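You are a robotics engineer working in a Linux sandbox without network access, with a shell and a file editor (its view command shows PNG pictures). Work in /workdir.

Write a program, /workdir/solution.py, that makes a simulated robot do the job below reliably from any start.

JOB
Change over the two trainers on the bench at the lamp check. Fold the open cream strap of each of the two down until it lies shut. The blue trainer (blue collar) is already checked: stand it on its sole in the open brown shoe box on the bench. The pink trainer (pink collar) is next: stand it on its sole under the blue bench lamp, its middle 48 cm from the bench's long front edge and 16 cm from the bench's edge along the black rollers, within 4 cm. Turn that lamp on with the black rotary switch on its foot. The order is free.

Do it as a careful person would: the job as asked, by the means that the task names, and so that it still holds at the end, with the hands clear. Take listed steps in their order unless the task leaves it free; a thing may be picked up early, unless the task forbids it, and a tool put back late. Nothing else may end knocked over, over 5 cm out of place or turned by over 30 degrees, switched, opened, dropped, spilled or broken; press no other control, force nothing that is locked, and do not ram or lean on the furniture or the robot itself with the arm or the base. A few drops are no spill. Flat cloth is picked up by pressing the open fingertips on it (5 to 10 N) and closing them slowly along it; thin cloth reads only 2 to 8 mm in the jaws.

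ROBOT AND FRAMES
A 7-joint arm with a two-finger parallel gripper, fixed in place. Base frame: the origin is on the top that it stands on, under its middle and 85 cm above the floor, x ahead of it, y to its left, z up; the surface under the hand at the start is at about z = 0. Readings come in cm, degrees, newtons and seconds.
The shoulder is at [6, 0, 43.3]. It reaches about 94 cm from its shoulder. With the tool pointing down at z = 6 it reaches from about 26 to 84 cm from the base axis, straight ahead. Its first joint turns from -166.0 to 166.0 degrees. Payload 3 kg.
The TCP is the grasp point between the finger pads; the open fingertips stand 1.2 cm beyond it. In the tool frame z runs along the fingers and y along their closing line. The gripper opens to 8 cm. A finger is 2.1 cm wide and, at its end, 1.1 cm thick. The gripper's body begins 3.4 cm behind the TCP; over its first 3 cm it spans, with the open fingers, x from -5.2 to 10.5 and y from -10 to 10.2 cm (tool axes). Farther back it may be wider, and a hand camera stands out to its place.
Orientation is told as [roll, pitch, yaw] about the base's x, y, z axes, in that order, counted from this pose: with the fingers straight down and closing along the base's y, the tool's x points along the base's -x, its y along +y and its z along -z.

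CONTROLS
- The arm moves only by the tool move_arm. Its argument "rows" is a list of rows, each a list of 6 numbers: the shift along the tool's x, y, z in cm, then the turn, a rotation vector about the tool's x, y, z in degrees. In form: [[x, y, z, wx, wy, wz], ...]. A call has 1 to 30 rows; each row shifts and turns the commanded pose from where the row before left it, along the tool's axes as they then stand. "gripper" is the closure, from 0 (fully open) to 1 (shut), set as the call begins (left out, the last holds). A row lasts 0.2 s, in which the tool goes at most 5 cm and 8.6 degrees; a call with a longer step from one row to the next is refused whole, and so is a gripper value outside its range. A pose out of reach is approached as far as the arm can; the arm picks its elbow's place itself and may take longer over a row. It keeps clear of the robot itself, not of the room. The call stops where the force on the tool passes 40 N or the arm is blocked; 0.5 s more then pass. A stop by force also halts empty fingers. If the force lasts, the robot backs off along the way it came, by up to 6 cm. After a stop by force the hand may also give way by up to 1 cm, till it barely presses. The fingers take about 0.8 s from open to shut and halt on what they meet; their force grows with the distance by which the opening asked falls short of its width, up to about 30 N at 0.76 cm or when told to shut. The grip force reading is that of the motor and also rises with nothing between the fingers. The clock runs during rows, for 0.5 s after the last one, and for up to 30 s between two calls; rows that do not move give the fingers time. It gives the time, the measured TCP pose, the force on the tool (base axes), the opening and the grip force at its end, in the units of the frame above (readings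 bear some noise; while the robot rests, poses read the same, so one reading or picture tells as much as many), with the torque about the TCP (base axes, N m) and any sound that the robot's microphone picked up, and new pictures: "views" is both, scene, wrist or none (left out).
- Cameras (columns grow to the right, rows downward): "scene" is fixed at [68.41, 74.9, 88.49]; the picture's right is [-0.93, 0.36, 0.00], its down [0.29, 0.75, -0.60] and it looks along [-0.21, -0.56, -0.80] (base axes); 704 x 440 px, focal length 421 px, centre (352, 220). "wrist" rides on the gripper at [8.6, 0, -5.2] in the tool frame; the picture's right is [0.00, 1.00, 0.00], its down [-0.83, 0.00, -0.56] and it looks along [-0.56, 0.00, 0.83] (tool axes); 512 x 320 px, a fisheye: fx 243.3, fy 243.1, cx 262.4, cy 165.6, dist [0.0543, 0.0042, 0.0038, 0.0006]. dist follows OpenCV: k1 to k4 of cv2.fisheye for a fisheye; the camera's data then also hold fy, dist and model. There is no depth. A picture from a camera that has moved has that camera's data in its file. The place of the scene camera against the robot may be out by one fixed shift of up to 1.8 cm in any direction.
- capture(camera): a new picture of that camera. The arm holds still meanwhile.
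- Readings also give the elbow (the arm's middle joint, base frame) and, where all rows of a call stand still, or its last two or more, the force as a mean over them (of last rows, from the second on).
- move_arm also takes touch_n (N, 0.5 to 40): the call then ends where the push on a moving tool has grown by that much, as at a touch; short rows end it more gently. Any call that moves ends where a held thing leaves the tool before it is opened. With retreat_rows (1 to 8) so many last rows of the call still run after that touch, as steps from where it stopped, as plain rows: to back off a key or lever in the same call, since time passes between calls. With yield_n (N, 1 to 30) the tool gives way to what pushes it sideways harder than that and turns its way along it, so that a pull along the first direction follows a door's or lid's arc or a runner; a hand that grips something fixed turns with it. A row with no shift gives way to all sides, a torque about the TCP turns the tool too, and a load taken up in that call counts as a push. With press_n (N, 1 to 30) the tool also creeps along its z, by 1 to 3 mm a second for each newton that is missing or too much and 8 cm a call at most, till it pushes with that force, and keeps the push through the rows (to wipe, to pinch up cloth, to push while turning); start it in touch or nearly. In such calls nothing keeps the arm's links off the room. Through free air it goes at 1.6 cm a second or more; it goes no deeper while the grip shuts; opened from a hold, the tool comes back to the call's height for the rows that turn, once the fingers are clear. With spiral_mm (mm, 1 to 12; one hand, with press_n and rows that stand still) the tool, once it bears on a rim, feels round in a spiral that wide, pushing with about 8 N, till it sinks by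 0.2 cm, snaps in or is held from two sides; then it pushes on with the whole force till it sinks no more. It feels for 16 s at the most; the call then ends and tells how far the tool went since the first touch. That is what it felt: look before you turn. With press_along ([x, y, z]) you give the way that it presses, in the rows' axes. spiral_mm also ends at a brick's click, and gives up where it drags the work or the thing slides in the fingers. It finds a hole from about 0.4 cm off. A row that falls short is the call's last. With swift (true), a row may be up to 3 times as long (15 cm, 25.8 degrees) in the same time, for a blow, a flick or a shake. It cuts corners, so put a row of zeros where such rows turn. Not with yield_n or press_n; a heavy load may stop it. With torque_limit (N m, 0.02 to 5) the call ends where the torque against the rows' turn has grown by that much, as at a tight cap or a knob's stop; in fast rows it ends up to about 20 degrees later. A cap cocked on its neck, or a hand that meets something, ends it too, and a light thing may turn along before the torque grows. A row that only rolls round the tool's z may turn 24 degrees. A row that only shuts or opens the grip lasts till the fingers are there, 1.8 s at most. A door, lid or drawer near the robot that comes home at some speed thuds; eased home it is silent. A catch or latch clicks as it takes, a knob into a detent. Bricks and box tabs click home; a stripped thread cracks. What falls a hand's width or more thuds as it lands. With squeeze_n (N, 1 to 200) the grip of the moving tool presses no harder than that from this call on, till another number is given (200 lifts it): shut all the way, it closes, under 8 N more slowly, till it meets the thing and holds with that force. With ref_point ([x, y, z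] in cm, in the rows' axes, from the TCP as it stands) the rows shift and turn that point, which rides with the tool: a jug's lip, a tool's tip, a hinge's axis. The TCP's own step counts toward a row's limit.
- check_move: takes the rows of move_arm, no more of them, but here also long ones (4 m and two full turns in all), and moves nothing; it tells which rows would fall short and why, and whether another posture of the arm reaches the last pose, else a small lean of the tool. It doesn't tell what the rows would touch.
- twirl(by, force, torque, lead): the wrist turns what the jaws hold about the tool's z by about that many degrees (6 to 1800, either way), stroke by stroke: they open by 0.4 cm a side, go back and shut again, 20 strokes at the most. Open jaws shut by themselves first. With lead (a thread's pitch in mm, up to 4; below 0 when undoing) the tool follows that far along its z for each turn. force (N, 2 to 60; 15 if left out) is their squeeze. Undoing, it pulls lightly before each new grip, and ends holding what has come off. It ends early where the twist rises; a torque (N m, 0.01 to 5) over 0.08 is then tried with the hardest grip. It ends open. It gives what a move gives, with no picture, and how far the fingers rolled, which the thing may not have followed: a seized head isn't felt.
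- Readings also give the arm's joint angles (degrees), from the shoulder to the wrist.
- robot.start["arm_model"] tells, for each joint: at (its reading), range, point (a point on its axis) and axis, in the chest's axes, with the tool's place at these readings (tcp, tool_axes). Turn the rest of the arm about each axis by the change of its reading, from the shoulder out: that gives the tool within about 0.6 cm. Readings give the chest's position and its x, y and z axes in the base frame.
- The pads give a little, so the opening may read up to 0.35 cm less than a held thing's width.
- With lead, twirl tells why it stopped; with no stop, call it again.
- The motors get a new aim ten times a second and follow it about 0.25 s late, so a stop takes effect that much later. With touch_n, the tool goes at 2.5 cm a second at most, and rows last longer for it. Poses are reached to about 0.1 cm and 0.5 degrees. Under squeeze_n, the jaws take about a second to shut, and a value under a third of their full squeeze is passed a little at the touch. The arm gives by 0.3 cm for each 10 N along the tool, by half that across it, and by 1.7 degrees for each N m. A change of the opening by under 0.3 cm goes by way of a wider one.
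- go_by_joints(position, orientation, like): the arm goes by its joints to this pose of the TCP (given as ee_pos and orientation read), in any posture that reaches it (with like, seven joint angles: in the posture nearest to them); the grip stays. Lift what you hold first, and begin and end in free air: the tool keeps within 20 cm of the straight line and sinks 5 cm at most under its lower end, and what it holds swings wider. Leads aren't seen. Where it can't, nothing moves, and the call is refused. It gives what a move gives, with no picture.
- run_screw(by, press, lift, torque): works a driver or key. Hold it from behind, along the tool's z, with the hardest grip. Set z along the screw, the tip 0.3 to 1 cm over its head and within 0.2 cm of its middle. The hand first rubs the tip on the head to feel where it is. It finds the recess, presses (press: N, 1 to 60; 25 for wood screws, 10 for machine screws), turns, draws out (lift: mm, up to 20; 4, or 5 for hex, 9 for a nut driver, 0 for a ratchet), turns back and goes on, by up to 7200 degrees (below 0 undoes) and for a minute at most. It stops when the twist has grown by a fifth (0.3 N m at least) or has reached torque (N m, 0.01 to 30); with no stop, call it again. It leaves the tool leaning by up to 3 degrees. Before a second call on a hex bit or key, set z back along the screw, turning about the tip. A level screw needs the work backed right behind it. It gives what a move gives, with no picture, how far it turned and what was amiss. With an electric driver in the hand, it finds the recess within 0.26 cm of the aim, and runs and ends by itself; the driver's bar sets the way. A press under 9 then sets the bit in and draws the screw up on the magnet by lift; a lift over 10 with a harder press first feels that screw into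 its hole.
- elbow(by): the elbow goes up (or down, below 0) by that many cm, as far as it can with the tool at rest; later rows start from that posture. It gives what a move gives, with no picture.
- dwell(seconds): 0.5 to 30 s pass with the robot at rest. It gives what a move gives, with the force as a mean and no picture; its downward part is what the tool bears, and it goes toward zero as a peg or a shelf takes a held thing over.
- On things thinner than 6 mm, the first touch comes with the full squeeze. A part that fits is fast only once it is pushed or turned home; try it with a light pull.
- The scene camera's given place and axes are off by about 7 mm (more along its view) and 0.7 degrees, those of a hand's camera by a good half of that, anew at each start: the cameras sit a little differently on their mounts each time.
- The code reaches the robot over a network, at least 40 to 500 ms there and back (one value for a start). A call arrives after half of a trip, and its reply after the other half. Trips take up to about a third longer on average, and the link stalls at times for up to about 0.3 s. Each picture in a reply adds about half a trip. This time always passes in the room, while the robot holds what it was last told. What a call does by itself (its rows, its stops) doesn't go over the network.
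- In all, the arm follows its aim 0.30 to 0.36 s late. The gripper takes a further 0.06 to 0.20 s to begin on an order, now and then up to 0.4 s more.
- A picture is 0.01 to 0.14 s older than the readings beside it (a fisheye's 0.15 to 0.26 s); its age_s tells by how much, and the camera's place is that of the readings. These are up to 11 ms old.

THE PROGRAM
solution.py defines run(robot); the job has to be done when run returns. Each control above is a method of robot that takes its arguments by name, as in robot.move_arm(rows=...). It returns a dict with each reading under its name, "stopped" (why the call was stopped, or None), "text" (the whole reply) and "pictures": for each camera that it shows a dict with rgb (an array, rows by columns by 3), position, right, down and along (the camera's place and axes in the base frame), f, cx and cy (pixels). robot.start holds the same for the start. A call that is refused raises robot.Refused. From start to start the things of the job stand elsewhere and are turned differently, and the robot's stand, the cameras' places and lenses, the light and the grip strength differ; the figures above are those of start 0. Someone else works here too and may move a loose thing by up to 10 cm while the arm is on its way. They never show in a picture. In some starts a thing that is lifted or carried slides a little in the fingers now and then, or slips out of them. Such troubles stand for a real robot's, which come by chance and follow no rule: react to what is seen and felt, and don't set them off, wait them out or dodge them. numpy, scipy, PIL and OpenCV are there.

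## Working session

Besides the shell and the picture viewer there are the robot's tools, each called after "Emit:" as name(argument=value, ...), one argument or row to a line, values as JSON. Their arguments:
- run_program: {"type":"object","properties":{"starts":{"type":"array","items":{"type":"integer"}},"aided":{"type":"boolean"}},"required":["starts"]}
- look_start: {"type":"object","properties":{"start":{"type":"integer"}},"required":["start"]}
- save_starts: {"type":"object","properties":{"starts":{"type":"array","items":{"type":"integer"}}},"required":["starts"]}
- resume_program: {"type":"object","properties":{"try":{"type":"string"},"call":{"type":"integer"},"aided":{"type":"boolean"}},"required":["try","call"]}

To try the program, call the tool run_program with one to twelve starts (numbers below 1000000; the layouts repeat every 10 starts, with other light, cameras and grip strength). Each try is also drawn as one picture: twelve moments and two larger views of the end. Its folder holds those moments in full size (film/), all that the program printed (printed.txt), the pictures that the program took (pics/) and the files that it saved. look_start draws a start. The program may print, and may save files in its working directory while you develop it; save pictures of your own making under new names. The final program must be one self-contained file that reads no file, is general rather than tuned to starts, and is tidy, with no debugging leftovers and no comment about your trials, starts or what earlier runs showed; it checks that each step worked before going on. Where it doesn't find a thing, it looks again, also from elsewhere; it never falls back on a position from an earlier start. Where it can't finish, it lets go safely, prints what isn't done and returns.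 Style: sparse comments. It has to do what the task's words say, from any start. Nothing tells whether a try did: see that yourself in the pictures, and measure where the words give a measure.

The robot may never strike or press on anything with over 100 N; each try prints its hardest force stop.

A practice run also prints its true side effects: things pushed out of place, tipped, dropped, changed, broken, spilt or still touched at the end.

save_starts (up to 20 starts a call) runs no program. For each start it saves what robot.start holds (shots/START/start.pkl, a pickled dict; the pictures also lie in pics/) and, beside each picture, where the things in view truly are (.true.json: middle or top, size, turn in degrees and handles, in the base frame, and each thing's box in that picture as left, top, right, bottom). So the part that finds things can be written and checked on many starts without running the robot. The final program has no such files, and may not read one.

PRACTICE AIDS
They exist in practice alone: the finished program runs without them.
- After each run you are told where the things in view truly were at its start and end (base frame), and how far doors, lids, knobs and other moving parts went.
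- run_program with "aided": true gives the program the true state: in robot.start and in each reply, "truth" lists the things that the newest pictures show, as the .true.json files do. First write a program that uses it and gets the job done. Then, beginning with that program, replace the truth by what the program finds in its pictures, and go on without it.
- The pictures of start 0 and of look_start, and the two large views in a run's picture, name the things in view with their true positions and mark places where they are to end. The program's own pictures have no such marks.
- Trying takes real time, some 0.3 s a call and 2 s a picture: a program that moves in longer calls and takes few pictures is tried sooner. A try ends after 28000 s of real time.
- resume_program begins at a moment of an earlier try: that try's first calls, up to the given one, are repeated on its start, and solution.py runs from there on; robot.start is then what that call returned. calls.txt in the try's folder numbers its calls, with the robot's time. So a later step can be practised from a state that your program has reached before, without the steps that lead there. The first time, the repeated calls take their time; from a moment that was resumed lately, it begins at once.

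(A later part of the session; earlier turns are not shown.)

Emit:
run_program(
  starts=[100,101,102,103,104,105,106,107,108,109],
)

```text
start 100: the program ran to its end; ended at 264 s after 134 calls; force stops 0; side effects: none; picture: runs/038_start100/film.png
truly, at the start (base frame, cm): hook-and-loop strap middle [46.8, 3.5, 9.6], turned to 110.1 degrees (shut 0.0, open 120.0); left trainer middle [47.3, -3.4, 6.6], turned -172.0 degrees; box top [76.8, 31.6, 0.4], turned 177.0 degrees; hook-and-loop strap middle [41.1, 31.3, 9.6], turned to 110.1 degrees (shut 0.0, open 120.0); left trainer middle [45.2, 25.7, 6.6], turned -139.0 degrees; bench lamp switch middle [42.0, -31.0, 4.3], turned to 0.0 degrees (shut 0.0, open 60.0); conveyor speed switch middle [69.1, 14.0, 34.0], turned to 0.0 degrees (shut 0.0, open 60.0); ledge lamp switch middle [69.1, 14.0, 42.5], turned to 60.0 degrees (shut 0.0, open 60.0); conveyor stop button middle [76.3, 14.0, 34.0], slid to -0.0 (shut 0.0, open 0.4); heater switch middle [76.3, 14.0, 42.5], turned to 60.0 degrees (shut 0.0, open 60.0); conveyor start button middle [83.5, 14.0, 34.0], slid to -0.0 (shut 0.0, open 0.4); main switch middle [83.5, 14.0, 42.5], turned to 60.0 degrees (shut 0.0, open 60.0); shoe box middle [76.8, 31.6, 7.5], turned 177.0 degrees; outfeed curtain strip middle [87.7, 4.7, 11.2], turned to -0.0 degrees (shut 0.0, open 80.0)
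truly, at the end (base frame, cm): hook-and-loop strap middle [76.8, 31.7, 9.8], turned to 0.0 degrees (shut 0.0, open 120.0); left trainer middle [77.5, 31.5, 7.0], turned -4.0 degrees; hook-and-loop strap middle [42.3, -7.6, 9.4], turned to -0.0 degrees (shut 0.0, open 120.0); left trainer middle [41.7, -7.9, 6.6], turned -150.0 degrees; bench lamp switch middle [42.0, -31.0, 4.3], turned to 59.9 degrees (shut 0.0, open 60.0); conveyor speed switch middle [69.1, 14.0, 34.0], turned to 0.0 degrees (shut 0.0, open 60.0); ledge lamp switch middle [69.1, 14.0, 42.5], turned to 60.0 degrees (shut 0.0, open 60.0); lid middle [52.5, -28.0, 14.4], turned 180.0 degrees; conveyor stop button middle [76.3, 14.0, 34.0], slid to -0.0 (shut 0.0, open 0.4); conveyor roller middle [59.6, -16.9, -1.7], turned to 0.0 degrees (shut 0.0, open 360.0); water bottle middle [52.5, -28.0, 7.4], turned 180.0 degrees; heater switch middle [76.3, 14.0, 42.5], turned to 60.0 degrees (shut 0.0, open 60.0); conveyor roller middle [64.6, -16.9, -1.7], turned to 0.0 degrees (shut 0.0, open 360.0); conveyor roller middle [69.7, -16.9, -1.7], turned to 0.0 degrees (shut 0.0, open 360.0); conveyor start button middle [83.5, 14.0, 34.0], slid to -0.0 (shut 0.0, open 0.4); main switch middle [83.5, 14.0, 42.5], turned to 60.0 degrees (shut 0.0, open 60.0)
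truly, parts that move: hook-and-loop strap turns from 0 (shut) to 120 (open) degrees: 110.1 at the start, 110.1 to 110.1 on the way, 110.1 at the end; hook-and-loop strap turns from 0 (shut) to 120 (open) degrees: 110.1 at the start, -0 to 110.1 on the way, -0 at the end; bench lamp switch turns from 0 (shut) to 60 (open) degrees: 0 at the start, 0 to 59.9 on the way, 59.9 at the end; conveyor speed switch turns from 0 (shut) to 60 (open) degrees: 0 at the start, 0 to 0 on the way, 0 at the end; ledge lamp switch turns from 0 (shut) to 60 (open) degrees: 60 at the start, 60 to 60 on the way, 60 at the end; conveyor stop button slides from 0 (shut) to 4 (open) mm: -0 at the start, -0 to -0 on the way, -0 at the end; heater switch turns from 0 (shut) to 60 (open) degrees: 60 at the start, 60 to 60 on the way, 60 at the end; conveyor start button slides from 0 (shut) to 4 (open) mm: -0 at the start, -0 to -0 on the way, -0 at the end

start 101: the program ran to its end; ended at 344 s after 174 calls; force stops 0; side effects: none; picture: runs/038_start101/film.png
truly, at the start (base frame, cm): hook-and-loop strap middle [33.0, 34.5, 9.6], turned to 110.1 degrees (shut 0.0, open 120.0); left trainer middle [33.4, 27.6, 6.6], turned -172.0 degrees; box top [33.7, 69.4, 0.5], turned 22.0 degrees; hook-and-loop strap middle [18.5, 53.5, 9.6], turned to 110.1 degrees (shut 0.0, open 120.0); left trainer middle [15.5, 47.2, 6.6], turned 159.0 degrees; bench UV spot top [36.8, 22.6, 0.0], turned -135.0 degrees; bench lamp switch middle [51.6, 7.8, 4.3], turned to 0.0 degrees (shut 0.0, open 60.0); lid middle [56.9, 17.3, 14.4], turned -135.0 degrees; water bottle middle [56.9, 17.3, 7.4], turned -135.0 degrees; outfeed curtain strip middle [81.9, 42.0, 11.2], turned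 to -0.0 degrees (shut 0.0, open 80.0); outfeed curtain strip middle [74.2, 49.8, 11.2], turned to -0.0 degrees (shut 0.0, open 80.0); scrap tin middle [66.5, 7.8, 3.0], turned -135.0 degrees; outfeed curtain strip middle [89.7, 34.2, 11.2], turned to -0.0 degrees (shut 0.0, open 80.0); cement crumb middle [66.7, 9.7, 0.9], turned -135.0 degrees; conveyor roller middle [54.1, 30.2, -1.7], turned to 0.0 degrees (shut 0.0, open 360.0); conveyor roller middle [57.7, 33.8, -1.7], turned to 0.0 degrees (shut 0.0, open 360.0)
truly, at the end (base frame, cm): hook-and-loop strap middle [33.9, 69.8, 9.9], turned to -0.0 degrees (shut 0.0, open 120.0); left trainer middle [34.6, 69.6, 7.1], turned -1.0 degrees; hook-and-loop strap middle [34.9, 24.5, 9.4], turned to -0.0 degrees (shut 0.0, open 120.0); left trainer middle [34.8, 23.8, 6.6], turned -91.0 degrees; bench lamp switch middle [51.6, 7.8, 4.3], turned to 59.9 degrees (shut 0.0, open 60.0); conveyor speed switch middle [38.9, 58.8, 34.0], turned to 0.0 degrees (shut 0.0, open 60.0); ledge lamp switch middle [38.9, 58.8, 42.5], turned to 60.0 degrees (shut 0.0, open 60.0); lid middle [56.9, 17.3, 14.4], turned -135.0 degrees; conveyor stop button middle [44.0, 63.9, 34.0], slid to -0.0 (shut 0.0, open 0.4); conveyor roller middle [54.1, 30.2, -1.7], turned to 0.0 degrees (shut 0.0, open 360.0); water bottle middle [56.9, 17.3, 7.4], turned -135.0 degrees; heater switch middle [44.0, 63.9, 42.5], turned to 60.0 degrees (shut 0.0, open 60.0); conveyor roller middle [57.7, 33.8, -1.7], turned to 0.0 degrees (shut 0.0, open 360.0); conveyor roller middle [61.2, 37.4, -1.7], turned to 0.0 degrees (shut 0.0, open 360.0); shoe box middle [33.7, 69.5, 7.6], turned 22.0 degrees; conveyor start button middle [49.1, 69.0, 34.0],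 slid to -0.0 (shut 0.0, open 0.4)
truly, parts that move: hook-and-loop strap turns from 0 (shut) to 120 (open) degrees: 110.1 at the start, 104.6 to 110.1 on the way, 104.6 at the end; hook-and-loop strap turns from 0 (shut) to 120 (open) degrees: 110.1 at the start, 110.1 to 110.1 on the way, 110.1 at the end; bench lamp switch turns from 0 (shut) to 60 (open) degrees: 0 at the start, 0 to 59.9 on the way, 59.9 at the end; outfeed curtain strip turns from 0 (shut) to 80 (open) degrees: -0 at the start, -0 to -0 on the way, -0 at the end; outfeed curtain strip turns from 0 (shut) to 80 (open) degrees: -0 at the start, -0 to -0 on the way, -0 at the end; outfeed curtain strip turns from 0 (shut) to 80 (open) degrees: -0 at the start, -0 to -0 on the way, -0 at the end; conveyor roller turns from 0 (shut) to 360 (open) degrees: 0 at the start, 0 to 0 on the way, 0 at the end; conveyor roller turns from 0 (shut) to 360 (open) degrees: 0 at the start, 0 to 0 on the way, 0 at the end

start 102: the program ran to its end; ended at 410 s after 167 calls; force stops 0; side effects: none; picture: runs/038_start102/film.png
truly, at the start (base frame, cm): hook-and-loop strap middle [36.3, 16.4, 9.6], turned to 110.1 degrees (shut 0.0, open 120.0); left trainer middle [34.0, 22.9, 6.6], turned 24.0 degrees; box top [35.1, 72.4, 0.4], turned 41.0 degrees; hook-and-loop strap middle [19.0, 54.4, 9.6], turned to 110.1 degrees (shut 0.0, open 120.0); left trainer middle [15.6, 48.4, 6.6], turned 155.0 degrees; bench UV spot top [36.8, 22.6, 0.0], turned -135.0 degrees; bench lamp switch middle [51.6, 7.8, 4.3], turned to 0.0 degrees (shut 0.0, open 60.0); lid middle [56.9, 17.3, 14.4], turned -135.0 degrees; outfeed curtain strip middle [74.2, 49.8, 11.2], turned to -0.0 degrees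 (shut 0.0, open 80.0); water bottle middle [56.9, 17.3, 7.4], turned -135.0 degrees; conveyor roller middle [57.7, 33.8, -1.7], turned to 0.0 degrees (shut 0.0, open 360.0); outfeed curtain strip middle [66.4, 57.6, 11.2], turned to -0.0 degrees (shut 0.0, open 80.0); conveyor roller middle [61.2, 37.4, -1.7], turned to 0.0 degrees (shut 0.0, open 360.0); conveyor roller middle [54.1, 30.2, -1.7], turned to 0.0 degrees (shut 0.0, open 360.0); conveyor roller middle [64.8, 41.0, -1.7], turned to 0.0 degrees (shut 0.0, open 360.0); outfeed curtain strip middle [81.9, 42.0, 11.2], turned to -0.0 degrees (shut 0.0, open 80.0)
truly, at the end (base frame, cm): hook-and-loop strap middle [34.5, 72.1, 9.8], turned to -0.0 degrees (shut 0.0, open 120.0); left trainer middle [35.2, 72.2, 7.0], turned 18.0 degrees; box top [35.0, 72.4, 0.4], turned 41.0 degrees; hook-and-loop strap middle [34.4, 24.9, 9.4], turned to -0.0 degrees (shut 0.0, open 120.0); left trainer middle [34.5, 24.2, 6.6], turned -76.0 degrees; bench lamp switch middle [51.6, 7.8, 4.3], turned to 60.0 degrees (shut 0.0, open 60.0); conveyor speed switch middle [38.9, 58.8, 34.0], turned to 0.0 degrees (shut 0.0, open 60.0); ledge lamp switch middle [38.9, 58.8, 42.5], turned to 60.0 degrees (shut 0.0, open 60.0); lid middle [56.9, 17.3, 14.4], turned -135.0 degrees; conveyor stop button middle [44.0, 63.9, 34.0], slid to -0.0 (shut 0.0, open 0.4); conveyor roller middle [54.1, 30.2, -1.7], turned to 0.0 degrees (shut 0.0, open 360.0); water bottle middle [56.9, 17.3, 7.4], turned -135.0 degrees; heater switch middle [44.0, 63.9, 42.5], turned to 60.0 degrees (shut 0.0, open 60.0); conveyor roller middle [57.7, 33.8, -1.7], turned to 0.0 degrees (shut 0.0, open 360.0); conveyor start button middle [49.1, 69.0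, 34.0], slid to -0.0 (shut 0.0, open 0.4); conveyor roller middle [61.2, 37.4, -1.7], turned to 0.0 degrees (shut 0.0, open 360.0)
truly, parts that move: hook-and-loop strap turns from 0 (shut) to 120 (open) degrees: 110.1 at the start, 110.1 to 110.1 on the way, 110.1 at the end; hook-and-loop strap turns from 0 (shut) to 120 (open) degrees: 110.1 at the start, 13.5 to 110.1 on the way, 13.5 at the end; bench lamp switch turns from 0 (shut) to 60 (open) degrees: 0 at the start, 0 to 60 on the way, 60 at the end; outfeed curtain strip turns from 0 (shut) to 80 (open) degrees: -0 at the start, -0 to -0 on the way, -0 at the end; conveyor roller turns from 0 (shut) to 360 (open) degrees: 0 at the start, 0 to 0 on the way, 0 at the end; outfeed curtain strip turns from 0 (shut) to 80 (open) degrees: -0 at the start, -0 to -0 on the way, -0 at the end; conveyor roller turns from 0 (shut) to 360 (open) degrees: 0 at the start, 0 to 0 on the way, 0 at the end; conveyor roller turns from 0 (shut) to 360 (open) degrees: 0 at the start, 0 to 0 on the way, 0 at the end

start 103: the program ran to its end; ended at 442 s after 163 calls; force stops 0; side effects: none; picture: runs/038_start103/film.png
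truly, at the start (base frame, cm): hook-and-loop strap middle [40.8, -13.1, 9.6], turned to 110.1 degrees (shut 0.0, open 120.0); left trainer middle [43.2, -6.6, 6.6], turned -16.0 degrees; box top [74.5, 26.9, 0.5], turned -56.0 degrees; hook-and-loop strap middle [40.5, 35.0, 9.6], turned to 110.1 degrees (shut 0.0, open 120.0); left trainer middle [39.9, 28.1, 6.6], turned -180.0 degrees; bench lamp switch middle [42.0, -31.0, 4.3], turned to 0.0 degrees (shut 0.0, open 60.0); conveyor speed switch middle [69.1, 14.0, 34.0], turned to 0.0 degrees (shut 0.0, open 60.0); ledge lamp switch middle [69.1, 14.0, 42.5], turned to 60.0 degrees (shut 0.0, open 60.0); conveyor stop button middle [76.3, 14.0, 34.0], slid to -0.0 (shut 0.0, open 0.4); shoe box middle [74.5, 26.9, 7.6], turned -56.0 degrees; heater switch middle [76.3, 14.0, 42.5], turned to 60.0 degrees (shut 0.0, open 60.0)
truly, at the end (base frame, cm): hook-and-loop strap middle [74.4, 27.1, 9.9], turned to -0.0 degrees (shut 0.0, open 120.0); left trainer middle [74.7, 26.4, 7.1], turned -56.0 degrees; hook-and-loop strap middle [41.9, -7.2, 9.4], turned to -0.0 degrees (shut 0.0, open 120.0); left trainer middle [41.3, -7.7, 6.6], turned -135.0 degrees; bench lamp switch middle [42.0, -31.0, 4.3], turned to 60.0 degrees (shut 0.0, open 60.0); conveyor speed switch middle [69.1, 14.0, 34.0], turned to 0.0 degrees (shut 0.0, open 60.0); lid middle [52.5, -28.0, 14.4], turned 180.0 degrees; ledge lamp switch middle [69.1, 14.0, 42.5], turned to 60.0 degrees (shut 0.0, open 60.0); water bottle middle [52.5, -28.0, 7.4], turned -180.0 degrees; conveyor roller middle [59.6, -16.9, -1.7], turned to 0.0 degrees (shut 0.0, open 360.0); conveyor stop button middle [76.3, 14.0, 34.0], slid to -0.0 (shut 0.0, open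 0.4); conveyor roller middle [64.6, -16.9, -1.7], turned to 0.0 degrees (shut 0.0, open 360.0); heater switch middle [76.3, 14.0, 42.5], turned to 60.0 degrees (shut 0.0, open 60.0); glue syringe middle [14.2, -20.1, 1.1], turned -176.0 degrees; cement cup middle [25.0, -29.0, 2.5], turned -180.0 degrees; conveyor roller middle [69.7, -16.9, -1.7], turned to 0.0 degrees (shut 0.0, open 360.0)
truly, parts that move: hook-and-loop strap turns from 0 (shut) to 120 (open) degrees: 110.1 at the start, 110.1 to 110.1 on the way, 110.1 at the end; hook-and-loop strap turns from 0 (shut) to 120 (open) degrees: 110.1 at the start, 110.1 to 110.1 on the way, 110.1 at the end; bench lamp switch turns from 0 (shut) to 60 (open) degrees: 0 at the start, 0 to 60 on the way, 60 at the end; conveyor speed switch turns from 0 (shut) to 60 (open) degrees: 0 at the start, 0 to 0 on the way, 0 at the end; ledge lamp switch turns from 0 (shut) to 60 (open) degrees: 60 at the start, 60 to 60 on the way, 60 at the end; conveyor stop button slides from 0 (shut) to 4 (open) mm: -0 at the start, -0 to -0 on the way, -0 at the end; heater switch turns from 0 (shut) to 60 (open) degrees: 60 at the start, 60 to 60 on the way, 60 at the end; conveyor start button slides from 0 (shut) to 4 (open) mm: -0 at the start, -0 to -0 on the way, -0 at the end
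the fingers got no hold on the blue trainer
the blue trainer slipped out of the fingers

start 104: the program ran to its end; ended at 480 s after 220 calls; force stops 0; side effects: none; picture: runs/038_start104/film.png
truly, at the start (base frame, cm): hook-and-loop strap middle [24.9, -31.8, 9.6], turned to 110.1 degrees (shut 0.0, open 120.0); left trainer middle [19.6, -36.3, 6.6], turned 135.0 degrees; hook-and-loop strap middle [45.3, -17.7, 9.6], turned to 110.1 degrees (shut 0.0, open 120.0); left trainer middle [43.9, -10.9, 6.6], turned 17.0 degrees; bench UV spot top [19.1, -33.2, 0.0], turned 135.0 degrees; bench lamp switch middle [4.3, -48.1, 4.3], turned to 0.0 degrees (shut 0.0, open 60.0); lid middle [13.8, -53.4, 14.4], turned 135.0 degrees; water bottle middle [13.8, -53.4, 7.4], turned 135.0 degrees; scrap tin middle [4.2, -62.9, 3.0], turned 135.0 degrees; cement crumb middle [6.2, -63.1, 0.9], turned 135.0 degrees; cement crumb middle [4.4, -64.9, 0.9], turned 163.0 degrees; cement crumb middle [4.1, -61.1, 0.9], turned 149.0 degrees; cement crumb middle [2.3, -62.9, 0.9], turned 177.0 degrees; outfeed curtain strip middle [30.7, -86.2, 11.2], turned to -0.0 degrees (shut 0.0, open 80.0); outfeed curtain strip middle [38.5, -78.4, 11.2], turned to -0.0 degrees (shut 0.0, open 80.0); conveyor roller middle [26.6, -50.5, -1.7], turned to 0.0 degrees (shut 0.0, open 360.0)
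truly, at the end (base frame, cm): hook-and-loop strap middle [67.7, -28.3, 9.8], turned to -0.0 degrees (shut 0.0, open 120.0); left trainer middle [68.3, -28.7, 7.0], turned -27.0 degrees; hook-and-loop strap middle [20.9, -32.0, 9.4], turned to -0.0 degrees (shut 0.0, open 120.0); left trainer middle [20.2, -31.7, 6.6], turned 166.0 degrees; bench lamp switch middle [4.3, -48.1, 4.3], turned to 59.9 degrees (shut 0.0, open 60.0); conveyor speed switch middle [55.2, -35.4, 34.0], turned to 0.0 degrees (shut 0.0, open 60.0); lid middle [13.8, -53.4, 14.4], turned 135.0 degrees; ledge lamp switch middle [55.2, -35.4, 42.5], turned to 60.0 degrees (shut 0.0, open 60.0); conveyor stop button middle [60.3, -40.5, 34.0], slid to -0.0 (shut 0.0, open 0.4); conveyor roller middle [26.6, -50.5, -1.7], turned to 0.0 degrees (shut 0.0, open 360.0); water bottle middle [13.8, -53.4, 7.4], turned 135.0 degrees; heater switch middle [60.3, -40.5, 42.5], turned to 60.0 degrees (shut 0.0, open 60.0); conveyor roller middle [30.2, -54.1, -1.7], turned to 0.0 degrees (shut 0.0, open 360.0); conveyor roller middle [33.8, -57.7, -1.7], turned to 0.0 degrees (shut 0.0, open 360.0); conveyor start button middle [65.4, -45.6, 34.0], slid to -0.0 (shut 0.0, open 0.4); cement cup middle [-6.4, -34.6, 2.5], turned 135.0 degrees
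truly, parts that move: hook-and-loop strap turns from 0 (shut) to 120 (open) degrees: 110.1 at the start, 110.1 to 110.1 on the way, 110.1 at the end; hook-and-loop strap turns from 0 (shut) to 120 (open) degrees: 110.1 at the start, 110.1 to 110.1 on the way, 110.1 at the end; bench lamp switch turns from 0 (shut) to 60 (open) degrees: 0 at the start, 0 to 59.9 on the way, 59.9 at the end; outfeed curtain strip turns from 0 (shut) to 80 (open) degrees: -0 at the start, -0 to -0 on the way, -0 at the end; outfeed curtain strip turns from 0 (shut) to 80 (open) degrees: -0 at the start, -0 to -0 on the way, -0 at the end; conveyor roller turns from 0 (shut) to 360 (open) degrees: 0 at the start, 0 to 0 on the way, 0 at the end; ledge lamp switch turns from 0 (shut) to 60 (open) degrees: 60 at the start, 60 to 60 on the way, 60 at the end; conveyor speed switch turns from 0 (shut) to 60 (open) degrees: 0 at the start, 0 to 0 on the way, 0 at the end
no grasp suits the blue trainer

start 105: the program ran to its end; ended at 285 s after 128 calls; force stops 0; side effects: none; picture: runs/038_start105/film.png
truly, at the start (base frame, cm): hook-and-loop strap middle [21.1, 30.6, 9.6], turned to 110.1 degrees (shut 0.0, open 120.0); left trainer middle [28.0, 29.9, 6.6], turned -91.0 degrees; box top [32.4, 75.7, 0.4], turned -127.0 degrees; hook-and-loop strap middle [5.1, 45.9, 9.6], turned to 110.1 degrees (shut 0.0, open 120.0); left trainer middle [11.2, 49.2, 6.6], turned -58.0 degrees; bench UV spot top [36.8, 22.6, 0.0], turned -135.0 degrees; bench lamp switch middle [51.6, 7.8, 4.3], turned to 0.0 degrees (shut 0.0, open 60.0); conveyor speed switch middle [38.9, 58.8, 34.0], turned to 0.0 degrees (shut 0.0, open 60.0); ledge lamp switch middle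 [38.9, 58.8, 42.5], turned to 60.0 degrees (shut 0.0, open 60.0); conveyor stop button middle [44.0, 63.9, 34.0], slid to -0.0 (shut 0.0, open 0.4); heater switch middle [44.0, 63.9, 42.5], turned to 60.0 degrees (shut 0.0, open 60.0); conveyor start button middle [49.1, 69.0, 34.0], slid to -0.0 (shut 0.0, open 0.4); main switch middle [49.1, 69.0, 42.5], turned to 60.0 degrees (shut 0.0, open 60.0); shoe box middle [32.4, 75.7, 7.5], turned -127.0 degrees
truly, at the end (base frame, cm): hook-and-loop strap middle [32.2, 75.2, 9.8], turned to -0.0 degrees (shut 0.0, open 120.0); left trainer middle [32.7, 75.7, 7.0], turned 53.0 degrees; hook-and-loop strap middle [34.6, 25.0, 9.4], turned to -0.0 degrees (shut 0.0, open 120.0); left trainer middle [34.6, 24.3, 6.6], turned -75.0 degrees; bench lamp switch middle [51.6, 7.8, 4.3], turned to 60.0 degrees (shut 0.0, open 60.0); conveyor speed switch middle [38.9, 58.8, 34.0], turned to 0.0 degrees (shut 0.0, open 60.0); ledge lamp switch middle [38.9, 58.8, 42.5], turned to 60.0 degrees (shut 0.0, open 60.0); lid middle [56.9, 17.3, 14.4], turned -135.0 degrees; conveyor stop button middle [44.0, 63.9, 34.0], slid to -0.0 (shut 0.0, open 0.4); conveyor roller middle [54.1, 30.2, -1.7], turned to 0.0 degrees (shut 0.0, open 360.0); water bottle middle [56.9, 17.3, 7.4], turned -135.0 degrees; heater switch middle [44.0, 63.9, 42.5], turned to 60.0 degrees (shut 0.0, open 60.0); conveyor roller middle [57.7, 33.8, -1.7], turned to 0.0 degrees (shut 0.0, open 360.0); conveyor roller middle [61.2, 37.3, -1.7], turned to 0.0 degrees (shut 0.0, open 360.0); conveyor start button middle [49.1, 69.0, 34.0], slid to -0.0 (shut 0.0, open 0.4); cement cup middle [38.2, -2.8, 2.5], turned -135.0 degrees
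truly, parts that move: hook-and-loop strap turns from 0 (shut) to 120 (open) degrees: 110.1 at the start, 110.1 to 110.1 on the way, 110.1 at the end; hook-and-loop strap turns from 0 (shut) to 120 (open) degrees: 110.1 at the start, 110.1 to 110.1 on the way, 110.1 at the end; bench lamp switch turns from 0 (shut) to 60 (open) degrees: 0 at the start, 0 to 60 on the way, 60 at the end; conveyor speed switch turns from 0 (shut) to 60 (open) degrees: 0 at the start, 0 to 0 on the way, 0 at the end; ledge lamp switch turns from 0 (shut) to 60 (open) degrees: 60 at the start, 60 to 60 on the way, 60 at the end; conveyor stop button slides from 0 (shut) to 4 (open) mm: -0 at the start, -0 to -0 on the way, -0 at the end; heater switch turns from 0 (shut) to 60 (open) degrees: 60 at the start, 60 to 60 on the way, 60 at the end; conveyor start button slides from 0 (shut) to 4 (open) mm: -0 at the start, -0 to -0 on the way, -0 at the end

start 106: the program ran to its end; ended at 320 s after 148 calls; force stops 0; side effects: none; picture: runs/038_start106/film.png
truly, at the start (base frame, cm): hook-and-loop strap middle [23.2, 27.2, 9.6], turned to 110.1 degrees (shut 0.0, open 120.0); left trainer middle [30.1, 27.0, 6.6], turned -87.0 degrees; box top [33.8, 69.0, 0.5], turned 113.0 degrees; hook-and-loop strap middle [10.4, 40.2, 9.6], turned to 110.1 degrees (shut 0.0, open 120.0); left trainer middle [10.4, 47.1, 6.6], turned 4.0 degrees; bench UV spot top [36.8, 22.6, 0.0], turned -135.0 degrees; bench lamp switch middle [51.6, 7.8, 4.3], turned to 0.0 degrees (shut 0.0, open 60.0); conveyor speed switch middle [38.9, 58.8, 34.0], turned to 0.0 degrees (shut 0.0, open 60.0); ledge lamp switch middle [38.9, 58.8, 42.5], turned to 60.0 degrees (shut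 0.0, open 60.0); conveyor stop button middle [44.0, 63.9, 34.0], slid to -0.0 (shut 0.0, open 0.4); heater switch middle [44.0, 63.9, 42.5], turned to 60.0 degrees (shut 0.0, open 60.0); lid middle [56.9, 17.3, 14.4], turned -135.0 degrees; conveyor roller middle [54.1, 30.2, -1.7], turned to 0.0 degrees (shut 0.0, open 360.0); conveyor start button middle [49.1, 69.0, 34.0], slid to -0.0 (shut 0.0, open 0.4); water bottle middle [56.9, 17.3, 7.4], turned -135.0 degrees; shoe box middle [33.8, 69.1, 7.6], turned 113.0 degrees
truly, at the end (base frame, cm): hook-and-loop strap middle [33.5, 70.1, 9.9], turned to -0.0 degrees (shut 0.0, open 120.0); left trainer middle [33.7, 69.4, 7.1], turned -67.0 degrees; box top [33.8, 69.0, 0.5], turned 113.0 degrees; hook-and-loop strap middle [34.4, 24.5, 9.4], turned to -0.0 degrees (shut 0.0, open 120.0); left trainer middle [34.6, 23.9, 6.6], turned -60.0 degrees; bench lamp switch middle [51.6, 7.8, 4.3], turned to 60.0 degrees (shut 0.0, open 60.0); conveyor speed switch middle [38.9, 58.8, 34.0], turned to 0.0 degrees (shut 0.0, open 60.0); ledge lamp switch middle [38.9, 58.8, 42.5], turned to 60.0 degrees (shut 0.0, open 60.0); lid middle [56.9, 17.3, 14.4], turned -135.0 degrees; conveyor stop button middle [44.0, 63.9, 34.0], slid to -0.0 (shut 0.0, open 0.4); conveyor roller middle [54.1, 30.2, -1.7], turned to 0.0 degrees (shut 0.0, open 360.0); water bottle middle [56.9, 17.3, 7.4], turned -135.0 degrees; heater switch middle [44.0, 63.9, 42.5], turned to 60.0 degrees (shut 0.0, open 60.0); conveyor roller middle [57.7, 33.8, -1.7], turned to 0.0 degrees (shut 0.0, open 360.0); shoe box middle [33.7, 69.1, 7.6], turned 113.0 degrees; conveyor roller middle [61.2, 37.4, -1.7], turned to 0.0 degrees (shut 0.0, open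 360.0)
truly, parts that move: hook-and-loop strap turns from 0 (shut) to 120 (open) degrees: 110.1 at the start, 0 to 110.1 on the way, 0 at the end; hook-and-loop strap turns from 0 (shut) to 120 (open) degrees: 110.1 at the start, 110.1 to 110.1 on the way, 110.1 at the end; bench lamp switch turns from 0 (shut) to 60 (open) degrees: 0 at the start, 0 to 60 on the way, 60 at the end; conveyor speed switch turns from 0 (shut) to 60 (open) degrees: 0 at the start, 0 to 0 on the way, 0 at the end; ledge lamp switch turns from 0 (shut) to 60 (open) degrees: 60 at the start, 60 to 60 on the way, 60 at the end; conveyor stop button slides from 0 (shut) to 4 (open) mm: -0 at the start, -0 to -0 on the way, -0 at the end; heater switch turns from 0 (shut) to 60 (open) degrees: 60 at the start, 60 to 60 on the way, 60 at the end; conveyor roller turns from 0 (shut) to 360 (open) degrees: 0 at the start, 0 to 0 on the way, 0 at the end
the blue trainer slipped out of the fingers

start 107: the program ran to its end; ended at 308 s after 140 calls; force stops 0; side effects: none; picture: runs/038_start107/film.png
truly, at the start (base frame, cm): hook-and-loop strap middle [34.1, 35.8, 9.6], turned to 110.1 degrees (shut 0.0, open 120.0); left trainer middle [35.0, 28.9, 6.6], turned -168.0 degrees; box top [31.7, 74.0, 0.4], turned -121.0 degrees; hook-and-loop strap middle [14.5, 38.1, 9.6], turned to 110.1 degrees (shut 0.0, open 120.0); left trainer middle [11.8, 44.4, 6.6], turned 28.0 degrees; bench UV spot top [36.8, 22.6, 0.0], turned -135.0 degrees; bench lamp switch middle [51.6, 7.8, 4.3], turned to 0.0 degrees (shut 0.0, open 60.0); lid middle [56.9, 17.3, 14.4], turned -135.0 degrees; water bottle middle [56.9, 17.3, 7.4], turned -135.0 degrees; conveyor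 speed switch middle [38.9, 58.8, 34.0], turned to 0.0 degrees (shut 0.0, open 60.0); ledge lamp switch middle [38.9, 58.8, 42.5], turned to 60.0 degrees (shut 0.0, open 60.0); conveyor stop button middle [44.0, 63.9, 34.0], slid to -0.0 (shut 0.0, open 0.4); conveyor roller middle [54.1, 30.2, -1.7], turned to 0.0 degrees (shut 0.0, open 360.0); heater switch middle [44.0, 63.9, 42.5], turned to 60.0 degrees (shut 0.0, open 60.0); conveyor roller middle [57.7, 33.8, -1.7], turned to 0.0 degrees (shut 0.0, open 360.0); conveyor roller middle [61.2, 37.3, -1.7], turned to 0.0 degrees (shut 0.0, open 360.0)
truly, at the end (base frame, cm): hook-and-loop strap middle [31.6, 74.5, 9.8], turned to 0.0 degrees (shut 0.0, open 120.0); left trainer middle [32.2, 74.8, 7.0], turned 36.0 degrees; hook-and-loop strap middle [35.0, 24.6, 9.4], turned to -0.0 degrees (shut 0.0, open 120.0); left trainer middle [34.9, 23.9, 6.6], turned -90.0 degrees; bench lamp switch middle [51.6, 7.8, 4.3], turned to 60.0 degrees (shut 0.0, open 60.0); conveyor speed switch middle [38.9, 58.8, 34.0], turned to 0.0 degrees (shut 0.0, open 60.0); ledge lamp switch middle [38.9, 58.8, 42.5], turned to 60.0 degrees (shut 0.0, open 60.0); lid middle [56.9, 17.3, 14.4], turned -135.0 degrees; conveyor stop button middle [44.0, 63.9, 34.0], slid to -0.0 (shut 0.0, open 0.4); conveyor roller middle [54.1, 30.2, -1.7], turned to 0.0 degrees (shut 0.0, open 360.0); water bottle middle [56.9, 17.3, 7.4], turned -135.0 degrees; heater switch middle [44.0, 63.9, 42.5], turned to 60.0 degrees (shut 0.0, open 60.0); conveyor roller middle [57.7, 33.8, -1.7], turned to 0.0 degrees (shut 0.0, open 360.0); conveyor roller middle [61.2, 37.3, -1.7], turned to 0.0 degrees (shut 0.0, open 360.0); conveyor start button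 middle [49.1, 69.0, 34.0], slid to -0.0 (shut 0.0, open 0.4); main switch middle [49.1, 69.0, 42.5], turned to 60.0 degrees (shut 0.0, open 60.0)
truly, parts that move: hook-and-loop strap turns from 0 (shut) to 120 (open) degrees: 110.1 at the start, 110.1 to 110.1 on the way, 110.1 at the end; hook-and-loop strap turns from 0 (shut) to 120 (open) degrees: 110.1 at the start, 110.1 to 110.1 on the way, 110.1 at the end; bench lamp switch turns from 0 (shut) to 60 (open) degrees: 0 at the start, 0 to 60 on the way, 60 at the end; conveyor speed switch turns from 0 (shut) to 60 (open) degrees: 0 at the start, 0 to 0 on the way, 0 at the end; ledge lamp switch turns from 0 (shut) to 60 (open) degrees: 60 at the start, 60 to 60 on the way, 60 at the end; conveyor stop button slides from 0 (shut) to 4 (open) mm: -0 at the start, -0 to -0 on the way, -0 at the end; conveyor roller turns from 0 (shut) to 360 (open) degrees: 0 at the start, 0 to 0 on the way, 0 at the end; heater switch turns from 0 (shut) to 60 (open) degrees: 60 at the start, 60 to 60 on the way, 60 at the end

start 108: the program ran to its end; ended at 329 s after 153 calls; force stops 0; side effects: none; picture: runs/038_start108/film.png
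truly, at the start (base frame, cm): hook-and-loop strap middle [26.9, 43.6, 9.6], turned to 110.1 degrees (shut 0.0, open 120.0); left trainer middle [32.3, 39.4, 6.6], turned -123.0 degrees; box top [33.9, 72.1, 0.4], turned -135.0 degrees; hook-and-loop strap middle [11.3, 54.3, 9.6], turned to 110.1 degrees (shut 0.0, open 120.0); left trainer middle [16.0, 59.4, 6.6], turned -37.0 degrees; bench UV spot top [40.3, 26.2, 0.0], turned -135.0 degrees; bench lamp switch middle [55.1, 11.3, 4.3], turned to 0.0 degrees (shut 0.0, open 60.0)
truly, at the end (base frame, cm): hook-and-loop strap middle [33.8, 72.2, 9.8], turned to -0.0 degrees (shut 0.0, open 120.0); left trainer middle [34.4, 72.6, 7.0], turned 45.0 degrees; hook-and-loop strap middle [38.3, 27.5, 9.4], turned to -0.0 degrees (shut 0.0, open 120.0); left trainer middle [38.1, 26.9, 6.6], turned -103.0 degrees; bench lamp switch middle [55.1, 11.3, 4.3], turned to 60.0 degrees (shut 0.0, open 60.0); conveyor speed switch middle [42.5, 62.3, 34.0], turned to 0.0 degrees (shut 0.0, open 60.0); ledge lamp switch middle [42.5, 62.3, 42.5], turned to 60.0 degrees (shut 0.0, open 60.0); lid middle [60.5, 20.9, 14.4], turned -135.0 degrees; conveyor stop button middle [47.6, 67.4, 34.0], slid to -0.0 (shut 0.0, open 0.4); conveyor roller middle [57.6, 33.7, -1.7], turned to 0.0 degrees (shut 0.0, open 360.0); water bottle middle [60.5, 20.9, 7.4], turned -135.0 degrees; heater switch middle [47.6, 67.4, 42.5], turned to 60.0 degrees (shut 0.0, open 60.0); conveyor roller middle [61.2, 37.3, -1.7], turned to 0.0 degrees (shut 0.0, open 360.0); shoe box middle [34.2, 72.4, 7.5], turned -135.0 degrees; conveyor roller middle [64.8, 40.9, -1.7], turned to 0.0 degrees (shut 0.0, open 360.0); conveyor start button middle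 [52.6, 72.5, 34.0], slid to -0.0 (shut 0.0, open 0.4)
truly, parts that move: hook-and-loop strap turns from 0 (shut) to 120 (open) degrees: 110.1 at the start, -0 to 110.1 on the way, -0 at the end; hook-and-loop strap turns from 0 (shut) to 120 (open) degrees: 110.1 at the start, 11.5 to 110.1 on the way, 11.5 at the end; bench lamp switch turns from 0 (shut) to 60 (open) degrees: 0 at the start, 0 to 60 on the way, 60 at the end; conveyor speed switch turns from 0 (shut) to 60 (open) degrees: 0 at the start, 0 to 0 on the way, 0 at the end; ledge lamp switch turns from 0 (shut) to 60 (open) degrees: 60 at the start, 60 to 60 on the way, 60 at the end; conveyor stop button slides from 0 (shut) to 4 (open) mm: -0 at the start, -0 to -0 on the way, -0 at the end; heater switch turns from 0 (shut) to 60 (open) degrees: 60 at the start, 60 to 60 on the way, 60 at the end; conveyor start button slides from 0 (shut) to 4 (open) mm: -0 at the start, -0 to -0 on the way, -0 at the end
the strap of the blue trainer did not shut

start 109: the program ran to its end; ended at 416 s after 185 calls; force stops 0; side effects: none; picture: runs/038_start109/film.png
truly, at the start (base frame, cm): hook-and-loop strap middle [38.6, 33.8, 9.6], turned to 110.1 degrees (shut 0.0, open 120.0); left trainer middle [32.5, 30.6, 6.6], turned 122.0 degrees; hook-and-loop strap middle [6.5, 58.2, 9.6], turned to 110.1 degrees (shut 0.0, open 120.0); left trainer middle [6.1, 51.3, 6.6], turned -178.0 degrees; bench UV spot top [36.8, 22.6, 0.0], turned -135.0 degrees; bench lamp switch middle [51.6, 7.8, 4.3], turned to 0.0 degrees (shut 0.0, open 60.0); lid middle [56.9, 17.3, 14.4], turned -135.0 degrees; water bottle middle [56.9, 17.3, 7.4], turned -135.0 degrees; outfeed curtain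 strip middle [74.2, 49.8, 11.2], turned to -0.0 degrees (shut 0.0, open 80.0); conveyor speed switch middle [38.9, 58.8, 34.0], turned to 0.0 degrees (shut 0.0, open 60.0); outfeed curtain strip middle [81.9, 42.0, 11.2], turned to -0.0 degrees (shut 0.0, open 80.0); outfeed curtain strip middle [66.4, 57.6, 11.2], turned to -0.0 degrees (shut 0.0, open 80.0); ledge lamp switch middle [38.9, 58.8, 42.5], turned to 60.0 degrees (shut 0.0, open 60.0); conveyor stop button middle [44.0, 63.9, 34.0], slid to -0.0 (shut 0.0, open 0.4); conveyor roller middle [57.7, 33.8, -1.7], turned to 0.0 degrees (shut 0.0, open 360.0); conveyor roller middle [61.2, 37.4, -1.7], turned to 0.0 degrees (shut 0.0, open 360.0)
truly, at the end (base frame, cm): hook-and-loop strap middle [33.9, 70.3, 9.9], turned to -0.0 degrees (shut 0.0, open 120.0); left trainer middle [33.8, 69.6, 7.1], turned -92.0 degrees; hook-and-loop strap middle [34.9, 25.1, 9.4], turned to -0.0 degrees (shut 0.0, open 120.0); left trainer middle [34.8, 24.4, 6.6], turned -89.0 degrees; bench lamp switch middle [51.6, 7.8, 4.3], turned to 59.9 degrees (shut 0.0, open 60.0); conveyor speed switch middle [38.9, 58.8, 34.0], turned to 0.0 degrees (shut 0.0, open 60.0); ledge lamp switch middle [38.9, 58.8, 42.5], turned to 60.0 degrees (shut 0.0, open 60.0); lid middle [56.9, 17.3, 14.4], turned -135.0 degrees; conveyor stop button middle [44.0, 63.9, 34.0], slid to -0.0 (shut 0.0, open 0.4); conveyor roller middle [54.1, 30.2, -1.7], turned to 0.0 degrees (shut 0.0, open 360.0); water bottle middle [56.9, 17.3, 7.4], turned -135.0 degrees; heater switch middle [44.0, 63.9, 42.5], turned to 60.0 degrees (shut 0.0, open 60.0); conveyor roller middle [57.7, 33.8, -1.7], turned to 0.0 degrees (shut 0.0, open 360.0); shoe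 box middle [33.8, 69.6, 7.6], turned -92.0 degrees; conveyor start button middle [49.1, 69.0, 34.0], slid to -0.0 (shut 0.0, open 0.4); conveyor roller middle [61.2, 37.4, -1.7], turned to 0.0 degrees (shut 0.0, open 360.0)
truly, parts that move: hook-and-loop strap turns from 0 (shut) to 120 (open) degrees: 110.1 at the start, 110.1 to 110.1 on the way, 110.1 at the end; hook-and-loop strap turns from 0 (shut) to 120 (open) degrees: 110.1 at the start, 110.1 to 110.1 on the way, 110.1 at the end; bench lamp switch turns from 0 (shut) to 60 (open) degrees: 0 at the start, 0 to 59.9 on the way, 59.9 at the end; outfeed curtain strip turns from 0 (shut) to 80 (open) degrees: -0 at the start, -0 to -0 on the way, -0 at the end; conveyor speed switch turns from 0 (shut) to 60 (open) degrees: 0 at the start, 0 to 0 on the way, 0 at the end; outfeed curtain strip turns from 0 (shut) to 80 (open) degrees: -0 at the start, -0 to -0 on the way, -0 at the end; outfeed curtain strip turns from 0 (shut) to 80 (open) degrees: -0 at the start, -0 to -0 on the way, -0 at the end; ledge lamp switch turns from 0 (shut) to 60 (open) degrees: 60 at the start, 60 to 60 on the way, 60 at the end
the strap of the blue trainer did not shut
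the blue trainer slipped out of the fingers
```

View /workdir/runs/038_start109/film.png

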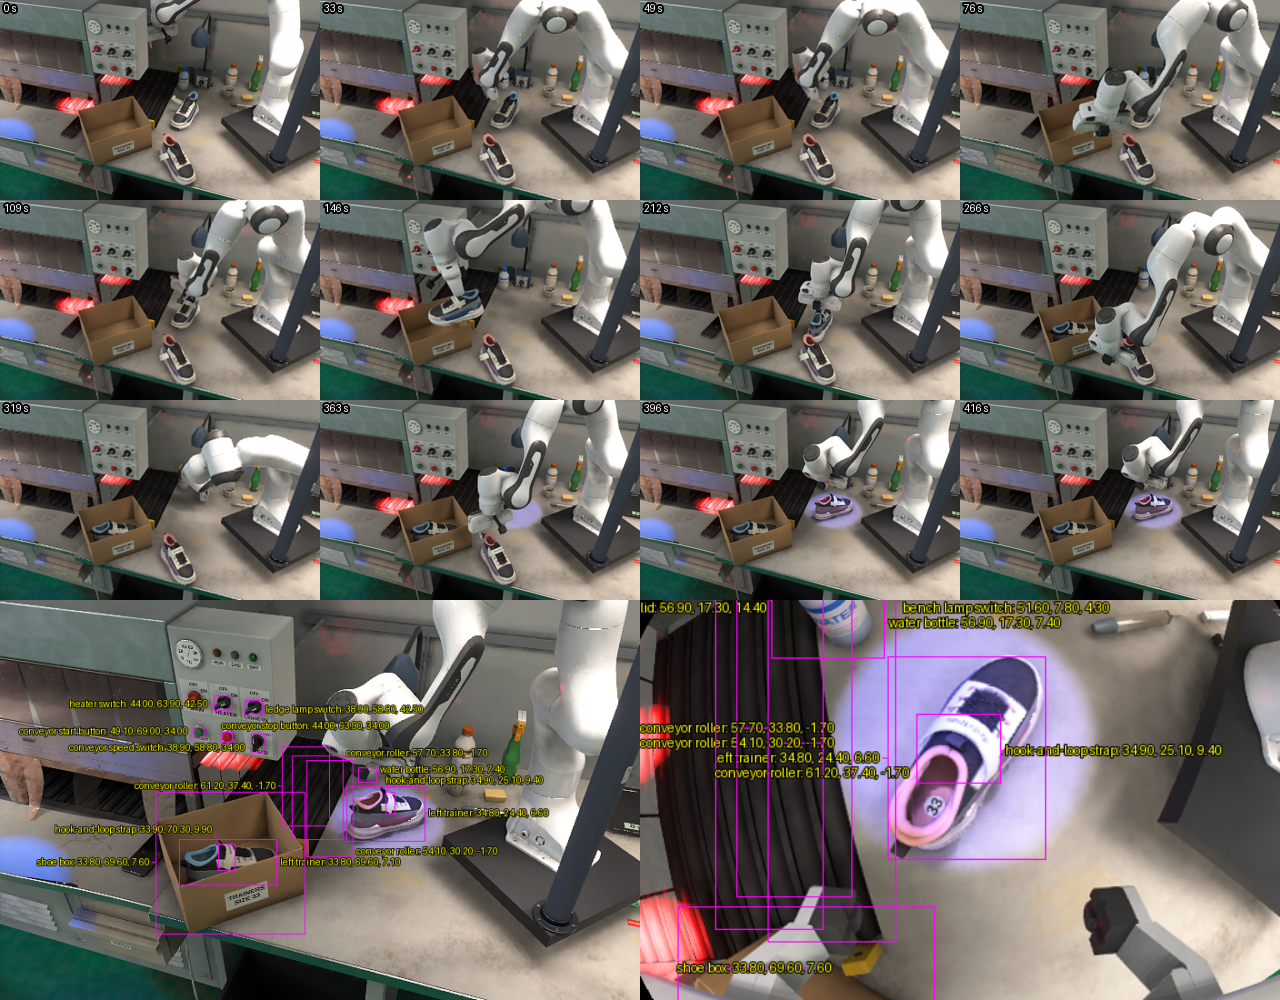

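View /workdir/start0/pics/000_scene.png

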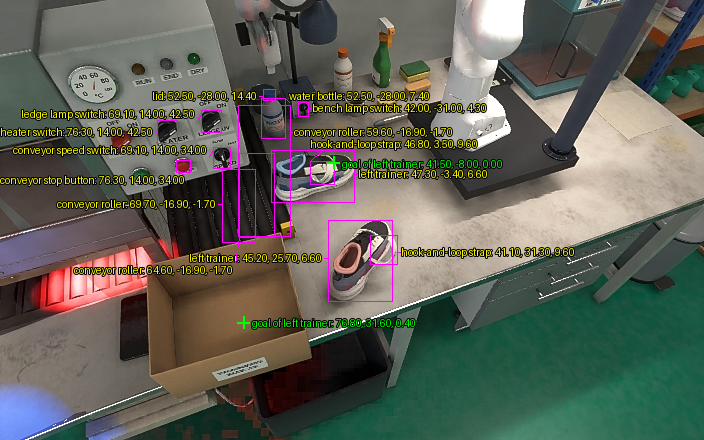

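```bash
cd /workdir; ls start0 start0/pics runs/038_start109 | head -40; cat dev/data.py | head -40; grep -h "UV" -A12 shots/6/pics/*scene*.true.json | head -40
```

```text
runs/038_start109:
calls.txt
film
film.png
pics
printed.txt
solution.py

start0:
pics

start0/pics:
000_scene.json
000_scene.png
000_wrist.json
000_wrist.png
exec(open('/workdir/dev/calib.py').read().split("if __name__=='__main__':\n    C={}")[0])
CAL=pickle.load(open('/workdir/dev/calib.pkl','rb')); LAY={k:layout(k) for k in range(10)}
def start_pics(starts=range(60),cams=('scene','wrist')):
    for s in starts:
        d=load(s)[0]; cen,rad=robot_balls(d)
        for cam in cams:
            p=Picture(d['pictures'][cam]); p.camera=p.given@nudge(CAL[s][cam]); p.cover(np.c_[cen[0],rad+.5] if cam=='scene' else np.c_[cen[0],rad][-6:]); yield s,cam,p
```

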